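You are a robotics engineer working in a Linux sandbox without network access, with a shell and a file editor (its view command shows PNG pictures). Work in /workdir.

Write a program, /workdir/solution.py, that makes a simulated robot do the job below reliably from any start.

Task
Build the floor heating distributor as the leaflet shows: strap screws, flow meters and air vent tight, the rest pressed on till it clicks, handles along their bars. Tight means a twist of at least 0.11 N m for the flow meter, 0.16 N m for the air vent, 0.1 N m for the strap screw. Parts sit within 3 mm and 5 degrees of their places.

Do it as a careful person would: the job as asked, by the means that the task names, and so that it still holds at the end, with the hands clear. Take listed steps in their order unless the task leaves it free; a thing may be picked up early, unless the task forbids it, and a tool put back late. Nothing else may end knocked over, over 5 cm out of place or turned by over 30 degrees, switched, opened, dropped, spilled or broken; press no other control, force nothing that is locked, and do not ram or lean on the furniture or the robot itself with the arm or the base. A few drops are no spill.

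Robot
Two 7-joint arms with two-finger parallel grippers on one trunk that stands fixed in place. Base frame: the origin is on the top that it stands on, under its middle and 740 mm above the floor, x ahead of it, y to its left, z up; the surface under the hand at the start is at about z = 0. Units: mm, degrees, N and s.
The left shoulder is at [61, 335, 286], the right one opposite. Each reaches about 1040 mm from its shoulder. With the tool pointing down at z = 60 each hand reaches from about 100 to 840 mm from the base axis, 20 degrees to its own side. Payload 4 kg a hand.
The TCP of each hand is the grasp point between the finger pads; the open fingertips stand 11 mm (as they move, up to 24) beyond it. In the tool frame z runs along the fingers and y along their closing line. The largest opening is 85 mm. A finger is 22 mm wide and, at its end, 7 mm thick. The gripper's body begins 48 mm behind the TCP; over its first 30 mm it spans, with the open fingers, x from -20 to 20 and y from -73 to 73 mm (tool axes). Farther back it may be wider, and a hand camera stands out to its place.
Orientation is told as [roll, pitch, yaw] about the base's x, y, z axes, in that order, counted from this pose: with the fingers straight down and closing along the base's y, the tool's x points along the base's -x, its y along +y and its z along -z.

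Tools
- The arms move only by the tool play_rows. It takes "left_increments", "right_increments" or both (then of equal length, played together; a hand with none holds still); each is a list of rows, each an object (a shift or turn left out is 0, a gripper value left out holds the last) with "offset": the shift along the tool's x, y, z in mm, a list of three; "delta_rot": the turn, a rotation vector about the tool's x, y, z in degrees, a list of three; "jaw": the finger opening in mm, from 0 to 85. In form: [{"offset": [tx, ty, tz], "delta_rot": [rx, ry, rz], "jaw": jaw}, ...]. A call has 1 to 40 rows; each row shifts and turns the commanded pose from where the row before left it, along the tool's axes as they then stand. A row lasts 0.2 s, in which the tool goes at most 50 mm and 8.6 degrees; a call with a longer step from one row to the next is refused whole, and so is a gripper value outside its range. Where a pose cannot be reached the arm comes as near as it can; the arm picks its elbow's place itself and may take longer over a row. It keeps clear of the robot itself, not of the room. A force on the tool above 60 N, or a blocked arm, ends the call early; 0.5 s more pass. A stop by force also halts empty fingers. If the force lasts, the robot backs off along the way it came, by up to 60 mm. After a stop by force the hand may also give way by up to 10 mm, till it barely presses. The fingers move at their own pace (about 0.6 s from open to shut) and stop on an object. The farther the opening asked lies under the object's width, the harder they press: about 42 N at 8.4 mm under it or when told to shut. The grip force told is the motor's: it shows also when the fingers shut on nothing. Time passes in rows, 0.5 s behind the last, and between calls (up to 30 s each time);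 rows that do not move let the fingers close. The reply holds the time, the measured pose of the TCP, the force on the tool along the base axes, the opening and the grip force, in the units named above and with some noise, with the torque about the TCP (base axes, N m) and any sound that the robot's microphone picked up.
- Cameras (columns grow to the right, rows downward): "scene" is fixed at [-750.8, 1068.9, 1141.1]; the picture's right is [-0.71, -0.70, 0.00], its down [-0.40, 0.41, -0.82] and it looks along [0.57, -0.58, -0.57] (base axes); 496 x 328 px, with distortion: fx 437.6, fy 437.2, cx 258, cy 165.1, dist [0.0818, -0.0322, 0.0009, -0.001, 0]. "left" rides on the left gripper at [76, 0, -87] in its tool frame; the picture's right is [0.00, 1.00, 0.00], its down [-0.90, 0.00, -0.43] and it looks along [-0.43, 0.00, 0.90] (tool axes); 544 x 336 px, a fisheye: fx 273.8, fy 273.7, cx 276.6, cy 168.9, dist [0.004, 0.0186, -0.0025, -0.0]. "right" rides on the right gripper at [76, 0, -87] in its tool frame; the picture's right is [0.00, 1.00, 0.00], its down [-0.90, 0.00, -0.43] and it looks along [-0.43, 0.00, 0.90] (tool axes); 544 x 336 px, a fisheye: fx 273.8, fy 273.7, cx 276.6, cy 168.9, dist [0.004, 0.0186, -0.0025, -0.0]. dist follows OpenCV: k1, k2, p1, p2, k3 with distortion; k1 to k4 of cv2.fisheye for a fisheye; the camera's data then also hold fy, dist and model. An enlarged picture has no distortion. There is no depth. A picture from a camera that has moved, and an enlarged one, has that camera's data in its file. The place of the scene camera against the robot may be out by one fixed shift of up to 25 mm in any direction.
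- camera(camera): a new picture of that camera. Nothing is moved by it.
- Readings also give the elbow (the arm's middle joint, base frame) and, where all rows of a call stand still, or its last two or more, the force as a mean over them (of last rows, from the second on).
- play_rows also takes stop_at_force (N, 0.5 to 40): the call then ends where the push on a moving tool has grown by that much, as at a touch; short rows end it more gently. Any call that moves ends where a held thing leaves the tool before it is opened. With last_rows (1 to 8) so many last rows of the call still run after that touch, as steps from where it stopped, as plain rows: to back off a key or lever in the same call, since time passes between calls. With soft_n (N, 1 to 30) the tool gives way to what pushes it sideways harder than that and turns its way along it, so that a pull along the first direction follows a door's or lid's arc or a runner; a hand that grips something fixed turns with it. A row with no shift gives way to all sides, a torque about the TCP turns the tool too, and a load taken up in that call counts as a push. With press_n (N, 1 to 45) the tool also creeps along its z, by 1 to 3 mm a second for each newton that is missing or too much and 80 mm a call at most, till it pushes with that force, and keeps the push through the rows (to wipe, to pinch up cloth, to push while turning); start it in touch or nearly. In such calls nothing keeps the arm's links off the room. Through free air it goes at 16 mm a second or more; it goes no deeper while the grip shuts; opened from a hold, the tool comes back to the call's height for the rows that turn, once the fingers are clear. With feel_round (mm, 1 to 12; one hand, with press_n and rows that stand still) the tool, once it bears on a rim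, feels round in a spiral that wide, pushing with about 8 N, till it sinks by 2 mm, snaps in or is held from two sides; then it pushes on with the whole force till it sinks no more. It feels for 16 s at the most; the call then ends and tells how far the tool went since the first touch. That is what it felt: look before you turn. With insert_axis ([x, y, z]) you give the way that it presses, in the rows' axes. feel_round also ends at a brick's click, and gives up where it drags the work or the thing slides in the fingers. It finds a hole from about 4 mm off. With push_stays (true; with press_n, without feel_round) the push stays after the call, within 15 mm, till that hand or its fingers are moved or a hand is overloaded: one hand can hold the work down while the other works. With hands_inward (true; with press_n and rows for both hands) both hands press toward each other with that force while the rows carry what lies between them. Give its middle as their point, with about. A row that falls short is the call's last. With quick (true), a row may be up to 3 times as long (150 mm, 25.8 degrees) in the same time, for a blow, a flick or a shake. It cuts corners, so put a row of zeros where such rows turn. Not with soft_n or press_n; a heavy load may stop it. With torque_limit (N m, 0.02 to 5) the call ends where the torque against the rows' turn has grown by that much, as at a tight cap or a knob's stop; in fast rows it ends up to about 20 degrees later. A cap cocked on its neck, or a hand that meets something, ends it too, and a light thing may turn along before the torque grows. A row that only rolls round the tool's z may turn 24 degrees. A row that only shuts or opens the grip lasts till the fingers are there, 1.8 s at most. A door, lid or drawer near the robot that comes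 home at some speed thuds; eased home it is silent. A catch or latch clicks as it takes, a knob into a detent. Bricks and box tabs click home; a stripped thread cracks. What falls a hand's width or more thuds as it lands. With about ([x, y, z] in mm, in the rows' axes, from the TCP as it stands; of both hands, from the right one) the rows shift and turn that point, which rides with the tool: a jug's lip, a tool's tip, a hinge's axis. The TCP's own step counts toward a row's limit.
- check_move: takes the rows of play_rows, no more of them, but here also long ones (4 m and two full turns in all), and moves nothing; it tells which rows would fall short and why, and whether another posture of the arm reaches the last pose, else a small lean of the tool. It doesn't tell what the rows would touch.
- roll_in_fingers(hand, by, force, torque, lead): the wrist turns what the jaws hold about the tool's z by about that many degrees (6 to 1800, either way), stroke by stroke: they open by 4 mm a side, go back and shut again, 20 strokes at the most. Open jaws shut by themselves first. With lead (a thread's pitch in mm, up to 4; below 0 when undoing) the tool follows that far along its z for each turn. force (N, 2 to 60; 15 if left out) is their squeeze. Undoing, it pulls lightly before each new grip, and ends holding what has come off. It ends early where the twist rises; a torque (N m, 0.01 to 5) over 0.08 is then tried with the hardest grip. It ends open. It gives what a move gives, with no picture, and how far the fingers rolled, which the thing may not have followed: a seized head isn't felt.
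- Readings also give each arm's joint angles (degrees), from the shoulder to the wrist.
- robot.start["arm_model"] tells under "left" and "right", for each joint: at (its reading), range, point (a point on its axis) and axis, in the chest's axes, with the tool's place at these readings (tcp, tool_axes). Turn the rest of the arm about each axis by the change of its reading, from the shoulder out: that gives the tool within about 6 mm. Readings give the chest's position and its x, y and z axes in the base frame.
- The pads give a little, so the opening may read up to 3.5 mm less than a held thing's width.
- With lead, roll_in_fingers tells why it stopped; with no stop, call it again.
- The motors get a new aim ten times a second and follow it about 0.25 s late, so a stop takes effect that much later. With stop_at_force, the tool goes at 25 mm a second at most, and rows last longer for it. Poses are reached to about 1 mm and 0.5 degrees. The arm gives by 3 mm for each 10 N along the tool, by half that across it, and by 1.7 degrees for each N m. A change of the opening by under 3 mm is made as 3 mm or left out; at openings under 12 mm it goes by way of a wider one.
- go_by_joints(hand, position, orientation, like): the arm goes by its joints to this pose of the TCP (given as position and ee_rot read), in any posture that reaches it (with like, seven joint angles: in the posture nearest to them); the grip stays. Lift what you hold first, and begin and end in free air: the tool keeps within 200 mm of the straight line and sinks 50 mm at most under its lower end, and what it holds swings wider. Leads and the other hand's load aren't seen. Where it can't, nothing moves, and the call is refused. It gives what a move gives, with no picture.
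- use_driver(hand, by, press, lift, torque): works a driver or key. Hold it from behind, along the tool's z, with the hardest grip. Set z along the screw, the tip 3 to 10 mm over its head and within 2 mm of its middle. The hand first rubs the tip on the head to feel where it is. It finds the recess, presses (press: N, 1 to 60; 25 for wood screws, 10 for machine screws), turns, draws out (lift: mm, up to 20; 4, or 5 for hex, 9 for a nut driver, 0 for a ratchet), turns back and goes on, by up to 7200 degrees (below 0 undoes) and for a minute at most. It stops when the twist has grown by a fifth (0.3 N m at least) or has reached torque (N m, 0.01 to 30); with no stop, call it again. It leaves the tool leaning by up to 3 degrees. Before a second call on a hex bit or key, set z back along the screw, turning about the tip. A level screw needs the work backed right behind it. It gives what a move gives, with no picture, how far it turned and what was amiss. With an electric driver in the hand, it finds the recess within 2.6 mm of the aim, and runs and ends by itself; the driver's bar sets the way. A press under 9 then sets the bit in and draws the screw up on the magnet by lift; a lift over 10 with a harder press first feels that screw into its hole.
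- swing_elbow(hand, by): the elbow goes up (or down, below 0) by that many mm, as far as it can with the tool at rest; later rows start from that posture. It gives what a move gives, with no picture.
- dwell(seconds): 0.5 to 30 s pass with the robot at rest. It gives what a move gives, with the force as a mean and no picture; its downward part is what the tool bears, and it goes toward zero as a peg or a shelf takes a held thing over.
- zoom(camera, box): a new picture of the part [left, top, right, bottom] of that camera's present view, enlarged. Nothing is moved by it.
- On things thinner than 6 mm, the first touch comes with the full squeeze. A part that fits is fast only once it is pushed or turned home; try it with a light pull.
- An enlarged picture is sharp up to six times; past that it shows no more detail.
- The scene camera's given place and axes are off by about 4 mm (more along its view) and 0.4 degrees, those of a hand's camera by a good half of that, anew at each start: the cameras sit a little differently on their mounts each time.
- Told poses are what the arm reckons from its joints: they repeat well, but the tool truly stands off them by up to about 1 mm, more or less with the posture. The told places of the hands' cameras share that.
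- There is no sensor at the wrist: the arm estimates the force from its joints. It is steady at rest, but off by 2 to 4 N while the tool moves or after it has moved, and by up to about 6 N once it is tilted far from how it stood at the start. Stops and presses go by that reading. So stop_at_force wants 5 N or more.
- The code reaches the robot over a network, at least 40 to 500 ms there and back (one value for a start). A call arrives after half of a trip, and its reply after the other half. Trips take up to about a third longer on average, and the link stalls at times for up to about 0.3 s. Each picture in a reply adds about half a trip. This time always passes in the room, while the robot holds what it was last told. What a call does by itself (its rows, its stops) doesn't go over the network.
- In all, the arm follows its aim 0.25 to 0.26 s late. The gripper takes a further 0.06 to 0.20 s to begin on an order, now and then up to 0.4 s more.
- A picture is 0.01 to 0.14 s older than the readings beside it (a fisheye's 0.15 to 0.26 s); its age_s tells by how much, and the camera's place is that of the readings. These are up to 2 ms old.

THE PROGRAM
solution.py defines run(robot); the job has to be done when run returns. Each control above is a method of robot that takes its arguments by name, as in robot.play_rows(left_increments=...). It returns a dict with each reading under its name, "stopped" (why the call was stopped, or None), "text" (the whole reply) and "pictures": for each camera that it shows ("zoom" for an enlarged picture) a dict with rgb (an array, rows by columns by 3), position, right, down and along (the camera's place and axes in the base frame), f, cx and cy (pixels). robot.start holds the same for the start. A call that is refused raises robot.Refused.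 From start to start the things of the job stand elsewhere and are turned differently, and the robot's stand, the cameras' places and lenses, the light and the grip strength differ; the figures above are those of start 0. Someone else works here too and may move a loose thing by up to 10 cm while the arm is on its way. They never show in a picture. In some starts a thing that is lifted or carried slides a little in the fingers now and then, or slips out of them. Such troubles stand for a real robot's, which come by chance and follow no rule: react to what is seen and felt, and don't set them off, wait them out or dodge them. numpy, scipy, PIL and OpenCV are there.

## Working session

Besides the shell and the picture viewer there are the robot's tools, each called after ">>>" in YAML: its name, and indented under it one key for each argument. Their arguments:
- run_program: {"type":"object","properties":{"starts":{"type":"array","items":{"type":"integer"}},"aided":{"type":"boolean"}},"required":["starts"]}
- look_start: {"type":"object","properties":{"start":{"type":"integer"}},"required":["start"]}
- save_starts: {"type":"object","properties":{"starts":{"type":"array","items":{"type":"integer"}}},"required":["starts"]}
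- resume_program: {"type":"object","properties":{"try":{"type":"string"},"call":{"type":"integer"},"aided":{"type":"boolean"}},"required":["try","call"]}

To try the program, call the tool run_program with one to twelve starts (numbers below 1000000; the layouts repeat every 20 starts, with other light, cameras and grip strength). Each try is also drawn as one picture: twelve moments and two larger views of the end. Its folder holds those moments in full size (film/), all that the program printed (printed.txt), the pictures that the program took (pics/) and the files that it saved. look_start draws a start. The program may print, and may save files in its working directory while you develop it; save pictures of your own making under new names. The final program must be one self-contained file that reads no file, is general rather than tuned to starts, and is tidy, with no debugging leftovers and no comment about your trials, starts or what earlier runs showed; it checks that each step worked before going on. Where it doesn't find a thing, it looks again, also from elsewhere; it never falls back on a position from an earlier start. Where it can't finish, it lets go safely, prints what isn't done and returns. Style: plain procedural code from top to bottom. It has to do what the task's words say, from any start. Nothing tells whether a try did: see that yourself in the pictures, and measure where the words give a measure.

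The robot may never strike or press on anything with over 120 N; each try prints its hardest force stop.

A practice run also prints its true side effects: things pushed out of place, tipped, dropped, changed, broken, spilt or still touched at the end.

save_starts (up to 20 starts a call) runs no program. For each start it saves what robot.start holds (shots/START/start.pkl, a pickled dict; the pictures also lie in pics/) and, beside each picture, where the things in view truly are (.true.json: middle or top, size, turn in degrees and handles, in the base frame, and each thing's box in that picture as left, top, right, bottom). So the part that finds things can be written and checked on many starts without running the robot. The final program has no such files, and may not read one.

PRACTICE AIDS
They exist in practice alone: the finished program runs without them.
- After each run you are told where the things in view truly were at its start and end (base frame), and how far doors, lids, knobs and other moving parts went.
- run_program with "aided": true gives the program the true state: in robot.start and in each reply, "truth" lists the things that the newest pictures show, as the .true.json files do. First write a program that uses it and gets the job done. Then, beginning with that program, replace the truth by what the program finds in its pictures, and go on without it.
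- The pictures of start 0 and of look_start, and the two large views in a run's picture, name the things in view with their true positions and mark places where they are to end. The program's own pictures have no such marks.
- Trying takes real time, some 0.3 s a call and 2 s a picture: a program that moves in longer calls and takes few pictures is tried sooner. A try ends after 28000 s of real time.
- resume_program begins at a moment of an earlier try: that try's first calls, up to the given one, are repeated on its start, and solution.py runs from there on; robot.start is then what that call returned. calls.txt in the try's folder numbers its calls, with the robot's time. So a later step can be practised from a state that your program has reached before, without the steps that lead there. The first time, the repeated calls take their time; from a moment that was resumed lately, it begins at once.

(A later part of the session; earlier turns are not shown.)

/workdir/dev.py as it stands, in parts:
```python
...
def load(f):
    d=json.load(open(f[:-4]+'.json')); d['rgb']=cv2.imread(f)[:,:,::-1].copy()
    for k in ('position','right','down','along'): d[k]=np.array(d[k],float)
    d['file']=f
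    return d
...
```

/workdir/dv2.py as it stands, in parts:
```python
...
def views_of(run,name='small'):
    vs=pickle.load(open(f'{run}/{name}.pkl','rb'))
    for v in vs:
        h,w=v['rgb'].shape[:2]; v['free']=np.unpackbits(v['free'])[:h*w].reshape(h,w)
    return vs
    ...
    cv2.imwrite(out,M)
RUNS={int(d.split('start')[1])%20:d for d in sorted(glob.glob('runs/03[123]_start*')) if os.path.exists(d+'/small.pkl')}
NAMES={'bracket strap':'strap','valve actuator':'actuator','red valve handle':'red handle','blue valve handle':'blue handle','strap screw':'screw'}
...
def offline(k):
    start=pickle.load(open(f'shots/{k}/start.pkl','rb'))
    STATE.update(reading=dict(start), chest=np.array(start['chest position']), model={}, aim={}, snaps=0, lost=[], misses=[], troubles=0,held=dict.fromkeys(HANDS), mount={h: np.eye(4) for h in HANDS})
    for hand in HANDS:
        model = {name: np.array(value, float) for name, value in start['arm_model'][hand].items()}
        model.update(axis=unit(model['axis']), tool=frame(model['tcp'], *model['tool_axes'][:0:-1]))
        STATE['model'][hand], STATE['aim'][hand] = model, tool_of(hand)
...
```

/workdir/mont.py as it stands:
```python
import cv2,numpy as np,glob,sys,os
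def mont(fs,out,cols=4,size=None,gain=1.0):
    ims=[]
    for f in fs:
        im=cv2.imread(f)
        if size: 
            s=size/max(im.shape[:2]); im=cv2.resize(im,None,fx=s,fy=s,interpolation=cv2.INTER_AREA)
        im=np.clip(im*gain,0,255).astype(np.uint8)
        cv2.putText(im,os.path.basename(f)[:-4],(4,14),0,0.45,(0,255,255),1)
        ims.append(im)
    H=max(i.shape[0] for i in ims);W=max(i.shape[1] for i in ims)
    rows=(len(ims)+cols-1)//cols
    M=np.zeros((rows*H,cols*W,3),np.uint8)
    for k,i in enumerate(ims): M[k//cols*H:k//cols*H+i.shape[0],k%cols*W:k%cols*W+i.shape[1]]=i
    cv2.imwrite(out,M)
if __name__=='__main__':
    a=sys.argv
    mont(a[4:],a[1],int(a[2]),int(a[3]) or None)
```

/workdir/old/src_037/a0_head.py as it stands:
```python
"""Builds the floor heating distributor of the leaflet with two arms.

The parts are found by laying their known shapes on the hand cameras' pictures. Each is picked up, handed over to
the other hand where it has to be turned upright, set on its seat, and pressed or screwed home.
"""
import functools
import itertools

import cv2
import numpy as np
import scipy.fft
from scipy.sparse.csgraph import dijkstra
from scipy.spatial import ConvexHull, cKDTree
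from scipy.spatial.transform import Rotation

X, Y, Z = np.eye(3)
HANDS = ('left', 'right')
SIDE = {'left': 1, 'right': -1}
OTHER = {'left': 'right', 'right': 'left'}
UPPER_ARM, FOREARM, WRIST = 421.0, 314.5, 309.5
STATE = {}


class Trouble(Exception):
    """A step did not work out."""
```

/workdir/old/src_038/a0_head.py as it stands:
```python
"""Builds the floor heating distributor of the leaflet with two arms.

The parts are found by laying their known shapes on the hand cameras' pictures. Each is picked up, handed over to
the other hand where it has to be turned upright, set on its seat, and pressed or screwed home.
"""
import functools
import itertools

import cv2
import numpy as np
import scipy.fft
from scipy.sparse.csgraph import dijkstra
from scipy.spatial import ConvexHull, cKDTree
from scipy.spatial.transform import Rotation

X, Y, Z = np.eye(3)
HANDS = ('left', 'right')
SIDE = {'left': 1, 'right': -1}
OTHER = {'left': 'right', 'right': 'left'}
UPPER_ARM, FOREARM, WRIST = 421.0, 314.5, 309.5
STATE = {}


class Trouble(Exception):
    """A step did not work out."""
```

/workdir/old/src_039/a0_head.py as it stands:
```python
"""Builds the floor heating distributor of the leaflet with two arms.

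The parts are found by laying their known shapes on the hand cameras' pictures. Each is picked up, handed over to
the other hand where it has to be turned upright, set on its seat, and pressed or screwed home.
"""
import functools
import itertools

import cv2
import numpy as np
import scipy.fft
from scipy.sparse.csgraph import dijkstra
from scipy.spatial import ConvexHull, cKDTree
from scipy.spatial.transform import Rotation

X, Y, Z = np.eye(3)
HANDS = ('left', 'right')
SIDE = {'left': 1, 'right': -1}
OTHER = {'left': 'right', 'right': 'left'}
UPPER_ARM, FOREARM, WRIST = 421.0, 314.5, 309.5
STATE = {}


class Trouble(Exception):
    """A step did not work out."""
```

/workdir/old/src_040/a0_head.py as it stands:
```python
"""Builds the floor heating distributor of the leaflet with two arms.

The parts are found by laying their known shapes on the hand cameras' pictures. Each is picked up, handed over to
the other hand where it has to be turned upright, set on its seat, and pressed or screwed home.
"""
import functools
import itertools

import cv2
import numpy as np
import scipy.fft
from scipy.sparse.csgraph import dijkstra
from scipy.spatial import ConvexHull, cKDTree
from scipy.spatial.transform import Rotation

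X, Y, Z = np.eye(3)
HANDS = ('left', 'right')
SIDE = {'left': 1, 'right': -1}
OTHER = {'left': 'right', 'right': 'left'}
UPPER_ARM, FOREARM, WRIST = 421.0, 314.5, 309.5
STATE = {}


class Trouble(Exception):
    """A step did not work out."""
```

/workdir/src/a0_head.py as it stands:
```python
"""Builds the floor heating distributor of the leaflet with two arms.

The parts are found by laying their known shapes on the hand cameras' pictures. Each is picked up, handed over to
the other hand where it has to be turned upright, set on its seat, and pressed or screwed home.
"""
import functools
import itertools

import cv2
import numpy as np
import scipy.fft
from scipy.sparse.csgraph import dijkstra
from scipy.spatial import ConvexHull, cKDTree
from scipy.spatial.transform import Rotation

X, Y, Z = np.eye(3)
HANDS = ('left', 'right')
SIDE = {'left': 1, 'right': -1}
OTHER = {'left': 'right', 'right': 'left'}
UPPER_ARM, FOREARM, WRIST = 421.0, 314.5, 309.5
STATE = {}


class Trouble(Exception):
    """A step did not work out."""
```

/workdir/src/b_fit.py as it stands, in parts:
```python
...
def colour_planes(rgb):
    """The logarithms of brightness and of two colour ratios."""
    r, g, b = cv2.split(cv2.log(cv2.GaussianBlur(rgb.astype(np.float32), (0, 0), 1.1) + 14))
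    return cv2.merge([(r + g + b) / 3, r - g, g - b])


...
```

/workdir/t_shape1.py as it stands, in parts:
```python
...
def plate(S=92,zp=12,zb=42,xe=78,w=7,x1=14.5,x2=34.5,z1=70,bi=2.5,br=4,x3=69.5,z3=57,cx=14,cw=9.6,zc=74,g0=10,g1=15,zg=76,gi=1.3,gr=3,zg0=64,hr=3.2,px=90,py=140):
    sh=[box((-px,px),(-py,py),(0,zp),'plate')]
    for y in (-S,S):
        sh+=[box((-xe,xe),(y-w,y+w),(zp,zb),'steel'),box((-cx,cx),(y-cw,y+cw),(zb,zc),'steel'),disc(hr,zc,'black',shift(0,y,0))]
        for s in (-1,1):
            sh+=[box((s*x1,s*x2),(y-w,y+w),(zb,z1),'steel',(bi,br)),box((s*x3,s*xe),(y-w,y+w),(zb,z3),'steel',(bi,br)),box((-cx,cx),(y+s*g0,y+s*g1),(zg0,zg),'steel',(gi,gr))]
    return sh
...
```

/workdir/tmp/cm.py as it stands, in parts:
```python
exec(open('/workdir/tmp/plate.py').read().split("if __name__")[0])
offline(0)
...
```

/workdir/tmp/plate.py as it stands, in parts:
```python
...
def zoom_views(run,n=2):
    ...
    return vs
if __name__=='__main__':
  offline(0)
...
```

View /workdir/tmp/cm.png

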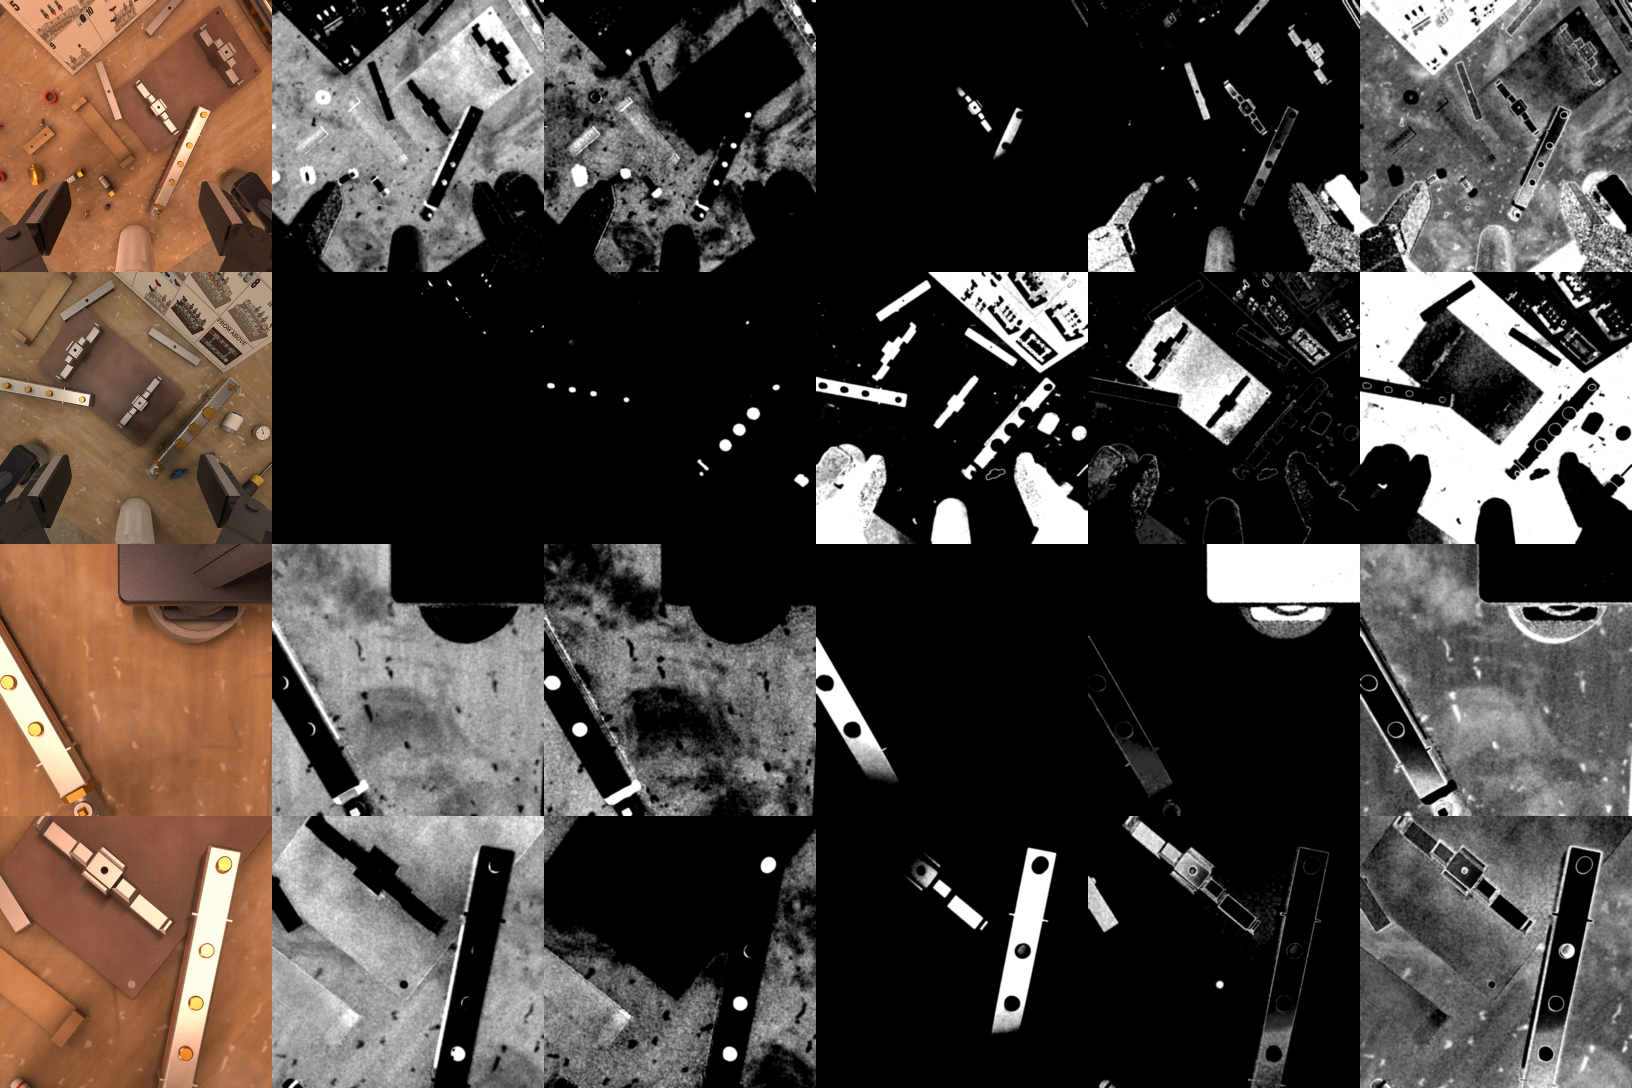

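```bash
cd /workdir; cat > tmp/wood.py <<'E'
exec(open('/workdir/tmp/plate.py').read().split("if __name__")[0])
offline(0)
def mode(pl):
    h,xe,ye=np.histogram2d(pl[:,1],pl[:,2],bins=100,range=[[-0.5,1.5]]*2)
    h=cv2.GaussianBlur(h,(0,0),1.2); i,j=np.unravel_index(h.argmax(),h.shape); return np.array([xe[i]+0.01,ye[j]+0.01])
seen=set()
for run in sorted(glob.glob('runs/03[1-9]_start*')+glob.glob('runs/040_start*')):
    k=run.split('start')[1]
    if k in seen or not os.path.exists(run+'/small.pkl'): continue
    seen.add(k)
    vs=views_of(run,'small'); zs=zoom_views(run); out=k+' '
    for hand,z in zip(HANDS,zs):
        ms=np.array([mode(colour_planes(v['rgb'])[::4,::4][v['free'][::4,::4]>0]) for v in vs if v['hand']==hand])
        m0=mode(colour_planes(z['rgb'])[::4,::4][z['free'][::4,::4]>0])
        f=glob.glob(run+f'/pics/000_{hand}.png')
        m1=mode(colour_planes(cv2.imread(f[0])[:,:,::-1].copy()).reshape(-1,3)) if f else np.zeros(2)
        out+=f' | med {np.median(ms,0).round(2)} q {(np.percentile(ms,[20,80],axis=0)-np.median(ms,0)).T.ravel().round(2)} first {(m0-np.median(ms,0)).round(2)} start {(m1-np.median(ms,0)).round(2)}'
    print(re.sub(r'\s+',' ',out).replace('0.','.'))
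E
python tmp/wood.py; ls runs/040_start400/pics | head -5
```

```text
0 | med [.15 .24] q [-.08 .02 -.11 .01] first [.02 .03] start [. .01] | med [.17 .25] q [-.08 .02 -.1 .02] first [.02 .02] start [. .02]
1 | med [.18 .27] q [-.03 .03 -.08 .02] first [.03 .04] start [-.11 -.12] | med [.17 .26] q [-.1 . -.11 .01] first [ .06 -.07] start [-.02 -.01]
106 | med [.23 .32] q [ . . -.03 .01] first [ . -.01] start [ . -.01] | med [.21 .3 ] q [-.04 .02 -.07 .03] first [ .04 -.13] start [.02 .01]
148 | med [.2 .31] q [-.09 .01 -.1 . ] first [.01 .02] start [-.01 . ] | med [.19 .29] q [ . . -.12 . ] first [.02 .04] start [-.1 -.14]
169 | med [.13 .24] q [-.06 .06 -.05 .05] first [.06 .07] start [.04 .05] | med [.23 .35] q [ . . -.14 . ] first [-.04 -.04] start [-.1 -.16]
190 | med [.21 .33] q [-.06 .02 -.08 . ] first [. .] start [ . -.02] | med [.2 .31] q [-.03 .01 -.04 .02] first [ .03 -.14] start [-.01 . ]
22 | med [.17 .31] q [-.06 .02 -.08 . ] first [.02 . ] start [. .] | med [.19 .31] q [-.06 . -.06 .02] first [ .02 -.14] start [-.02 . ]
43 | med [.19 .29] q [-.08 .02 -.1 .02] first [.02 .02] start [. .02] | med [.21 .31] q [-.08 . -.08 . ] first [ .02 -.12] start [-.02 . ]
64 | med [.15 .29] q [ . .02 -.14 . ] first [.02 . ] start [. .] | med [.19 .29] q [-.06 .02 -.06 .02] first [ . -.14] start [.02 .02]
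85 | med [.07 .23] q [-.12 .02 -.12 .02] first [.02 .04] start [-.1 -.14] | med [.21 .35] q [ . . -.12 . ] first [-.12 -.1 ] start [-.12 -.16]
207 | med [.14 .26] q [-.05 .03 -.05 .05] first [.03 .05] start [.03 .03] | med [.21 .33] q [ . . -.12 . ] first [-.02 -.02] start [-.02 -.02]
211 | med [.19 .27] q [-.06 .04 -.04 .06] first [.04 .06] start [-.08 -.1 ] | med [.23 .33] q [. . . .] first [. .] start [-.02 . ]
232 | med [.11 .17] q [-.02 .1 . .12] first [.1 .12] start [-.02 -.02] | med [.19 .27] q [ . . -.12 . ] first [.02 .02] start [-.1 -.14]
253 | med [.2 .29] q [-.09 .01 -.08 .02] first [.01 .02] start [-.01 .02] | med [.19 .29] q [-.08 . -.12 . ] first [.02 .02] start [-.02 . ]
274 | med [.16 .27] q [-.05 .05 -.04 .04] first [.03 .04] start [.03 .04] | med [.19 .29] q [-.02 . . .02] first [.02 .02] start [-.02 .02]
295 | med [.19 .31] q [-.02 . -.1 .02] first [. .02] start [-.1 -.14] | med [.16 .28] q [-.07 .03 -.07 .05] first [ .07 -.07] start [-.09 -.11]
316 | med [.19 .31] q [-.06 .02 -.08 . ] first [.02 . ] start [. .] | med [.18 .31] q [-.05 .01 -.06 . ] first [ .03 -.14] start [-.01 . ]
337 | med [.17 .31] q [-.08 . -.1 . ] first [. .] start [-.1 -.16] | med [.21 .33] q [-.06 . -.06 . ] first [-.02 -.16] start [. .]
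358 | med [.15 .31] q [-.08 .02 -.1 . ] first [.02 .02] start [ . -.02] | med [.17 .31] q [-.06 . -.12 .02] first [. .02] start [-.02 -.02]
379 | med [.18 .31] q [-.07 .01 -.08 .02] first [.01 .02] start [-.01 . ] | med [.21 .33] q [-.08 . -.1 .02] first [ .02 -.14] start [-.02 . ]
3 | med [.23 .31] q [-.08 . -.1 . ] first [.02 .02] start [-.12 -.16] | med [.21 .31] q [ . . -.02 . ] first [. .] start [-.02 . ]
5 | med [.21 .31] q [-.08 . -.1 . ] first [.02 . ] start [-.08 -.14] | med [.19 .29] q [ . .02 -.12 .02] first [. .] start [-.02 . ]
2 | med [.19 .27] q [-.08 . -.12 . ] first [. .] start [-.1 -.14] | med [.17 .27] q [. . . .] first [. .] start [-.02 . ]
4 | med [.21 .29] q [-.02 .02 -.1 . ] first [.02 .04] start [-.1 -.14] | med [.23 .31] q [-.05 . -.06 .02] first [. .] start [-.02 . ]
10 | med [.17 .29] q [ . .02 -.02 . ] first [.02 . ] start [. .] | med [.17 .27] q [-.06 . -.1 .02] first [-.02 . ] start [-.02 . ]
13 | med [.19 .31] q [. .02 . .02] first [.02 . ] start [-.1 -.14] | med [.17 .3 ] q [-.06 .02 -.11 .01] first [.02 .01] start [. .01]
14 | med [.21 .29] q [-.1 . -.1 .02] first [. .] start [-.1 -.14] | med [.21 .31] q [-.02 . -.12 . ] first [-.02 . ] start [-.12 -.16]
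6 | med [.21 .29] q [ . .02 -.12 . ] first [.02 .02] start [. .] | med [.21 .29] q [-.06 . -.06 .02] first [. .] start [-.02 . ]
7 | med [.19 .29] q [-.05 . -.05 . ] first [. .] start [-.02 . ] | med [.21 .3 ] q [ . . -.01 .01] first [ . -.01] start [-.1 -.15]
8 | med [.23 .33] q [-.05 . -.08 . ] first [. .] start [ . -.02] | med [.25 .33] q [ . . -.14 . ] first [. .] start [-.02 -.02]
9 | med [.23 .31] q [-.08 . -.08 . ] first [. .] start [-.02 . ] | med [.21 .31] q [. . . .] first [. .] start [-.1 -.16]
11 | med [.17 .29] q [-.08 . -.06 .02] first [. .] start [-.1 -.14] | med [.19 .31] q [-.02 . -.02 . ] first [-.02 -.02] start [-.12 -.16]
12 | med [.19 .31] q [-.08 . -.08 . ] first [. .] start [-.02 . ] | med [.23 .31] q [ . . -.02 .02] first [. .] start [-.02 . ]
15 | med [.23 .31] q [-.02 .02 -.1 . ] first [.02 .02] start [-.02 . ] | med [.23 .32] q [-.1 . -.11 .01] first [. .01] start [-.02 -.01]
16 | med [.15 .22] q [-.08 .02 -.07 .05] first [.02 .07] start [. .05] | med [.17 .27] q [ . . -.02 . ] first [. .] start [-.02 -.02]
17 | med [.21 .31] q [-.06 . -.06 . ] first [. .] start [. .] | med [.21 .32] q [ . . -.01 .01] first [. .01] start [-.02 -.01]
18 | med [.13 .27] q [. .02 . .02] first [.02 .02] start [-.1 -.14] | med [.19 .29] q [-.06 .02 -.1 .02] first [. .02] start [-.02 . ]
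400 | med [.43 .41] q [. . . .] first [. .] start [-.02 . ] | med [.25 .31] q [-.06 . -.08 . ] first [. .] start [-.02 . ]
401 | med [.15 .25] q [-.02 .02 -.1 . ] first [.02 .04] start [-.02 . ] | med [.15 .27] q [-.08 .02 -.1 .02] first [. .] start [. .]
402 | med [.23 .25] q [-.1 .02 -.08 .06] first [.02 .08] start [-.1 -.08] | med [.21 .3 ] q [ . .02 -.01 .01] first [.02 .01] start [ . -.01]
403 | med [.19 .31] q [-.08 . -.06 .02] first [. .] start [-.1 -.14] | med [.17 .31] q [. . . .] first [. .] start [. .]
404 | med [.21 .23] q [-.02 . -.12 . ] first [.02 .02] start [-.02 . ] | med [.18 .25] q [-.09 .01 -.1 .02] first [.01 . ] start [-.11 -.14]
405 | med [.21 .29] q [-.08 . -.08 .02] first [. .] start [. .] | med [.21 .31] q [-.02 . -.14 . ] first [. .] start [-.12 -.16]
408 | med [.25 .29] q [-.08 . -.08 .02] first [. .] start [-.02 . ] | med [.19 .29] q [ . . -.12 . ] first [. .] start [-.1 -.16]
409 | med [.19 .31] q [-.08 . -.08 .02] first [. .] start [-.02 . ] | med [.19 .31] q [. . . .] first [. .] start [-.1 -.14]
410 | med [.21 .32] q [-.02 . -.01 .01] first [ . -.01] start [-.02 -.01] | med [.2 .31] q [-.05 .01 -.1 .02] first [-.01 . ] start [-.01 . ]
415 | med [.15 .27] q [-.02 . -.12 . ] first [.02 .02] start [-.1 -.14] | med [.19 .31] q [-.05 .02 -.07 . ] first [. .] start [. .]
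417 | med [.21 .29] q [-.06 . -.08 .02] first [. .02] start [. .] | med [.23 .31] q [-.02 . . .02] first [-.02 . ] start [-.02 . ]
419 | med [.17 .31] q [-.06 .02 -.1 . ] first [.02 . ] start [. .] | med [.19 .35] q [ . .02 -.02 . ] first [. .] start [ . -.02]
000_left.json
000_left.png
000_right.json
000_right.png
000_scene.json
```

>>> save_starts:
  starts: [500,501,502,503,504,505,506,507,508,509,510,511,512,513,514,515,516,517,518,519]

```text
shots/500: start.pkl, pics/000_scene.true.json, pics/000_right.true.json, pics/000_left.true.json
shots/501: start.pkl, pics/000_scene.true.json, pics/000_right.true.json, pics/000_left.true.json
shots/502: start.pkl, pics/000_scene.true.json, pics/000_right.true.json, pics/000_left.true.json
shots/503: start.pkl, pics/000_scene.true.json, pics/000_right.true.json, pics/000_left.true.json
shots/504: start.pkl, pics/000_scene.true.json, pics/000_right.true.json, pics/000_left.true.json
shots/505: start.pkl, pics/000_scene.true.json, pics/000_right.true.json, pics/000_left.true.json
shots/506: start.pkl, pics/000_scene.true.json, pics/000_right.true.json, pics/000_left.true.json
shots/507: start.pkl, pics/000_scene.true.json, pics/000_right.true.json, pics/000_left.true.json
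shots/508: start.pkl, pics/000_scene.true.json, pics/000_right.true.json, pics/000_left.true.json
shots/509: start.pkl, pics/000_scene.true.json, pics/000_right.true.json, pics/000_left.true.json
shots/510: start.pkl, pics/000_scene.true.json, pics/000_right.true.json, pics/000_left.true.json
shots/511: start.pkl, pics/000_scene.true.json, pics/000_right.true.json, pics/000_left.true.json
shots/512: start.pkl, pics/000_scene.true.json, pics/000_right.true.json, pics/000_left.true.json
shots/513: start.pkl, pics/000_scene.true.json, pics/000_right.true.json, pics/000_left.true.json
shots/514: start.pkl, pics/000_scene.true.json, pics/000_right.true.json, pics/000_left.true.json
shots/515: start.pkl, pics/000_scene.true.json, pics/000_right.true.json, pics/000_left.true.json
shots/516: start.pkl, pics/000_scene.true.json, pics/000_right.true.json, pics/000_left.true.json
shots/517: start.pkl, pics/000_scene.true.json, pics/000_right.true.json, pics/000_left.true.json
shots/518: start.pkl, pics/000_scene.true.json, pics/000_right.true.json, pics/000_left.true.json
shots/519: start.pkl, pics/000_scene.true.json, pics/000_right.true.json, pics/000_left.true.json
```

>>> save_starts:
  starts: [520,521,522,523,524,525,526,527,528,529,530,531,532,533,534,535,536,537,538,539]

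```text
shots/520: start.pkl, pics/000_scene.true.json, pics/000_right.true.json, pics/000_left.true.json
shots/521: start.pkl, pics/000_scene.true.json, pics/000_right.true.json, pics/000_left.true.json
shots/522: start.pkl, pics/000_scene.true.json, pics/000_right.true.json, pics/000_left.true.json
shots/523: start.pkl, pics/000_scene.true.json, pics/000_right.true.json, pics/000_left.true.json
shots/524: start.pkl, pics/000_scene.true.json, pics/000_right.true.json, pics/000_left.true.json
shots/525: start.pkl, pics/000_scene.true.json, pics/000_right.true.json, pics/000_left.true.json
shots/526: start.pkl, pics/000_scene.true.json, pics/000_right.true.json, pics/000_left.true.json
shots/527: start.pkl, pics/000_scene.true.json, pics/000_right.true.json, pics/000_left.true.json
shots/528: start.pkl, pics/000_scene.true.json, pics/000_right.true.json, pics/000_left.true.json
shots/529: start.pkl, pics/000_scene.true.json, pics/000_right.true.json, pics/000_left.true.json
shots/530: start.pkl, pics/000_scene.true.json, pics/000_right.true.json, pics/000_left.true.json
shots/531: start.pkl, pics/000_scene.true.json, pics/000_right.true.json, pics/000_left.true.json
shots/532: start.pkl, pics/000_scene.true.json, pics/000_right.true.json, pics/000_left.true.json
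shots/533: start.pkl, pics/000_scene.true.json, pics/000_right.true.json, pics/000_left.true.json
shots/534: start.pkl, pics/000_scene.true.json, pics/000_right.true.json, pics/000_left.true.json
shots/535: start.pkl, pics/000_scene.true.json, pics/000_right.true.json, pics/000_left.true.json
shots/536: start.pkl, pics/000_scene.true.json, pics/000_right.true.json, pics/000_left.true.json
shots/537: start.pkl, pics/000_scene.true.json, pics/000_right.true.json, pics/000_left.true.json
shots/538: start.pkl, pics/000_scene.true.json, pics/000_right.true.json, pics/000_left.true.json
shots/539: start.pkl, pics/000_scene.true.json, pics/000_right.true.json, pics/000_left.true.json
```

>>> save_starts:
  starts: [540,541,542,543,544,545,546,547,548,549,550,551,552,553,554,555,556,557,558,559]

```text
shots/540: start.pkl, pics/000_scene.true.json, pics/000_right.true.json, pics/000_left.true.json
shots/541: start.pkl, pics/000_scene.true.json, pics/000_right.true.json, pics/000_left.true.json
shots/542: start.pkl, pics/000_scene.true.json, pics/000_right.true.json, pics/000_left.true.json
shots/543: start.pkl, pics/000_scene.true.json, pics/000_right.true.json, pics/000_left.true.json
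shots/544: start.pkl, pics/000_scene.true.json, pics/000_right.true.json, pics/000_left.true.json
shots/545: start.pkl, pics/000_scene.true.json, pics/000_right.true.json, pics/000_left.true.json
shots/546: start.pkl, pics/000_scene.true.json, pics/000_right.true.json, pics/000_left.true.json
shots/547: start.pkl, pics/000_scene.true.json, pics/000_right.true.json, pics/000_left.true.json
shots/548: start.pkl, pics/000_scene.true.json, pics/000_right.true.json, pics/000_left.true.json
shots/549: start.pkl, pics/000_scene.true.json, pics/000_right.true.json, pics/000_left.true.json
shots/550: start.pkl, pics/000_scene.true.json, pics/000_right.true.json, pics/000_left.true.json
shots/551: start.pkl, pics/000_scene.true.json, pics/000_right.true.json, pics/000_left.true.json
shots/552: start.pkl, pics/000_scene.true.json, pics/000_right.true.json, pics/000_left.true.json
shots/553: start.pkl, pics/000_scene.true.json, pics/000_right.true.json, pics/000_left.true.json
shots/554: start.pkl, pics/000_scene.true.json, pics/000_right.true.json, pics/000_left.true.json
shots/555: start.pkl, pics/000_scene.true.json, pics/000_right.true.json, pics/000_left.true.json
shots/556: start.pkl, pics/000_scene.true.json, pics/000_right.true.json, pics/000_left.true.json
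shots/557: start.pkl, pics/000_scene.true.json, pics/000_right.true.json, pics/000_left.true.json
shots/558: start.pkl, pics/000_scene.true.json, pics/000_right.true.json, pics/000_left.true.json
shots/559: start.pkl, pics/000_scene.true.json, pics/000_right.true.json, pics/000_left.true.json
```

>>> save_starts:
  starts: [560,561,562,563,564,565,566,567,568,569,570,571,572,573,574,575,576,577,578,579]

```text
shots/560: start.pkl, pics/000_scene.true.json, pics/000_right.true.json, pics/000_left.true.json
shots/561: start.pkl, pics/000_scene.true.json, pics/000_right.true.json, pics/000_left.true.json
shots/562: start.pkl, pics/000_scene.true.json, pics/000_right.true.json, pics/000_left.true.json
shots/563: start.pkl, pics/000_scene.true.json, pics/000_right.true.json, pics/000_left.true.json
shots/564: start.pkl, pics/000_scene.true.json, pics/000_right.true.json, pics/000_left.true.json
shots/565: start.pkl, pics/000_scene.true.json, pics/000_right.true.json, pics/000_left.true.json
shots/566: start.pkl, pics/000_scene.true.json, pics/000_right.true.json, pics/000_left.true.json
shots/567: start.pkl, pics/000_scene.true.json, pics/000_right.true.json, pics/000_left.true.json
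shots/568: start.pkl, pics/000_scene.true.json, pics/000_right.true.json, pics/000_left.true.json
shots/569: start.pkl, pics/000_scene.true.json, pics/000_right.true.json, pics/000_left.true.json
shots/570: start.pkl, pics/000_scene.true.json, pics/000_right.true.json, pics/000_left.true.json
shots/571: start.pkl, pics/000_scene.true.json, pics/000_right.true.json, pics/000_left.true.json
shots/572: start.pkl, pics/000_scene.true.json, pics/000_right.true.json, pics/000_left.true.json
shots/573: start.pkl, pics/000_scene.true.json, pics/000_right.true.json, pics/000_left.true.json
shots/574: start.pkl, pics/000_scene.true.json, pics/000_right.true.json, pics/000_left.true.json
shots/575: start.pkl, pics/000_scene.true.json, pics/000_right.true.json, pics/000_left.true.json
shots/576: start.pkl, pics/000_scene.true.json, pics/000_right.true.json, pics/000_left.true.json
shots/577: start.pkl, pics/000_scene.true.json, pics/000_right.true.json, pics/000_left.true.json
shots/578: start.pkl, pics/000_scene.true.json, pics/000_right.true.json, pics/000_left.true.json
shots/579: start.pkl, pics/000_scene.true.json, pics/000_right.true.json, pics/000_left.true.json
```

```bash
cd /workdir; cat > tmp/cams.py <<'E'
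exec(open('/workdir/dv2.py').read())
rows=[]
for d in sorted(glob.glob('shots/*')):
    s=pickle.load(open(d+'/start.pkl','rb'))
    for h in HANDS:
        rgb=np.asarray(s['pictures'][h]['rgb']); pl=colour_planes(rgb)[20:250,100:440].reshape(-1,3)
        lo,hi=np.percentile(pl[:,2],[70,90]); w=np.median(pl[(pl[:,2]>lo)&(pl[:,2]<hi)],0)
        g=rgb.astype(np.float32).mean(2); hp=g-cv2.GaussianBlur(g,(0,0),1); noise=np.median(np.abs(hp))/np.median(g)
        sharp=np.percentile(np.abs(hp),99.5)/np.percentile(np.abs(g-cv2.GaussianBlur(g,(0,0),3)),99.5)
        rows.append((d[6:],h,*w,noise,sharp,(rgb.min(2)>250).mean()))
A=np.array([r[2:] for r in rows])
print(len(A)); 
for k,n in enumerate(['light','r-g','g-b','noise','sharp','sat']):
    o=np.argsort(A[:,k]); print(n,np.percentile(A[:,k],[5,50,95]).round(3),'low',[(rows[i][0],rows[i][1][0],round(float(A[i,k]),3)) for i in o[:4]],'high',[(rows[i][0],rows[i][1][0],round(float(A[i,k]),3)) for i in o[-4:]])
E
python tmp/cams.py
```

```text
200
light [4.759 5.    5.212] low [('505', 'r', 4.059), ('9', 'l', 4.613), ('524', 'r', 4.662), ('11', 'r', 4.68)] high [('8', 'l', 5.286), ('540', 'r', 5.302), ('540', 'l', 5.365), ('557', 'l', 5.404)]
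r-g [0.148 0.19  0.235] low [('542', 'l', 0.118), ('18', 'l', 0.12), ('557', 'l', 0.13), ('548', 'l', 0.139)] high [('575', 'r', 0.249), ('518', 'r', 0.267), ('503', 'l', 0.305), ('535', 'r', 0.307)]
g-b [0.263 0.305 0.342] low [('529', 'r', 0.246), ('16', 'r', 0.25), ('534', 'l', 0.251), ('569', 'l', 0.252)] high [('574', 'l', 0.354), ('535', 'r', 0.357), ('522', 'l', 0.357), ('503', 'l', 0.373)]
noise [0.006 0.009 0.014] low [('559', 'l', 0.004), ('18', 'l', 0.005), ('540', 'l', 0.005), ('511', 'l', 0.005)] high [('524', 'r', 0.015), ('502', 'r', 0.016), ('518', 'r', 0.016), ('505', 'r', 0.019)]
sharp [0.334 0.439 0.579] low [('558', 'l', 0.306), ('511', 'l', 0.316), ('519', 'l', 0.321), ('0', 'r', 0.322)] high [('4', 'l', 0.598), ('576', 'l', 0.603), ('12', 'l', 0.604), ('9', 'l', 0.604)]
sat [0.    0.    0.012] low [('1', 'r', 0.0), ('1', 'l', 0.0), ('10', 'r', 0.0), ('10', 'l', 0.0)] high [('552', 'r', 0.024), ('540', 'l', 0.029), ('559', 'r', 0.038), ('557', 'l', 0.059)]
```

```bash
cd /workdir; python mont.py tmp/m.png 3 544 shots/505/pics/000_right.png shots/505/pics/000_left.png shots/503/pics/000_left.png shots/535/pics/000_right.png shots/557/pics/000_left.png shots/558/pics/000_left.png
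```

```text
(no output)
```

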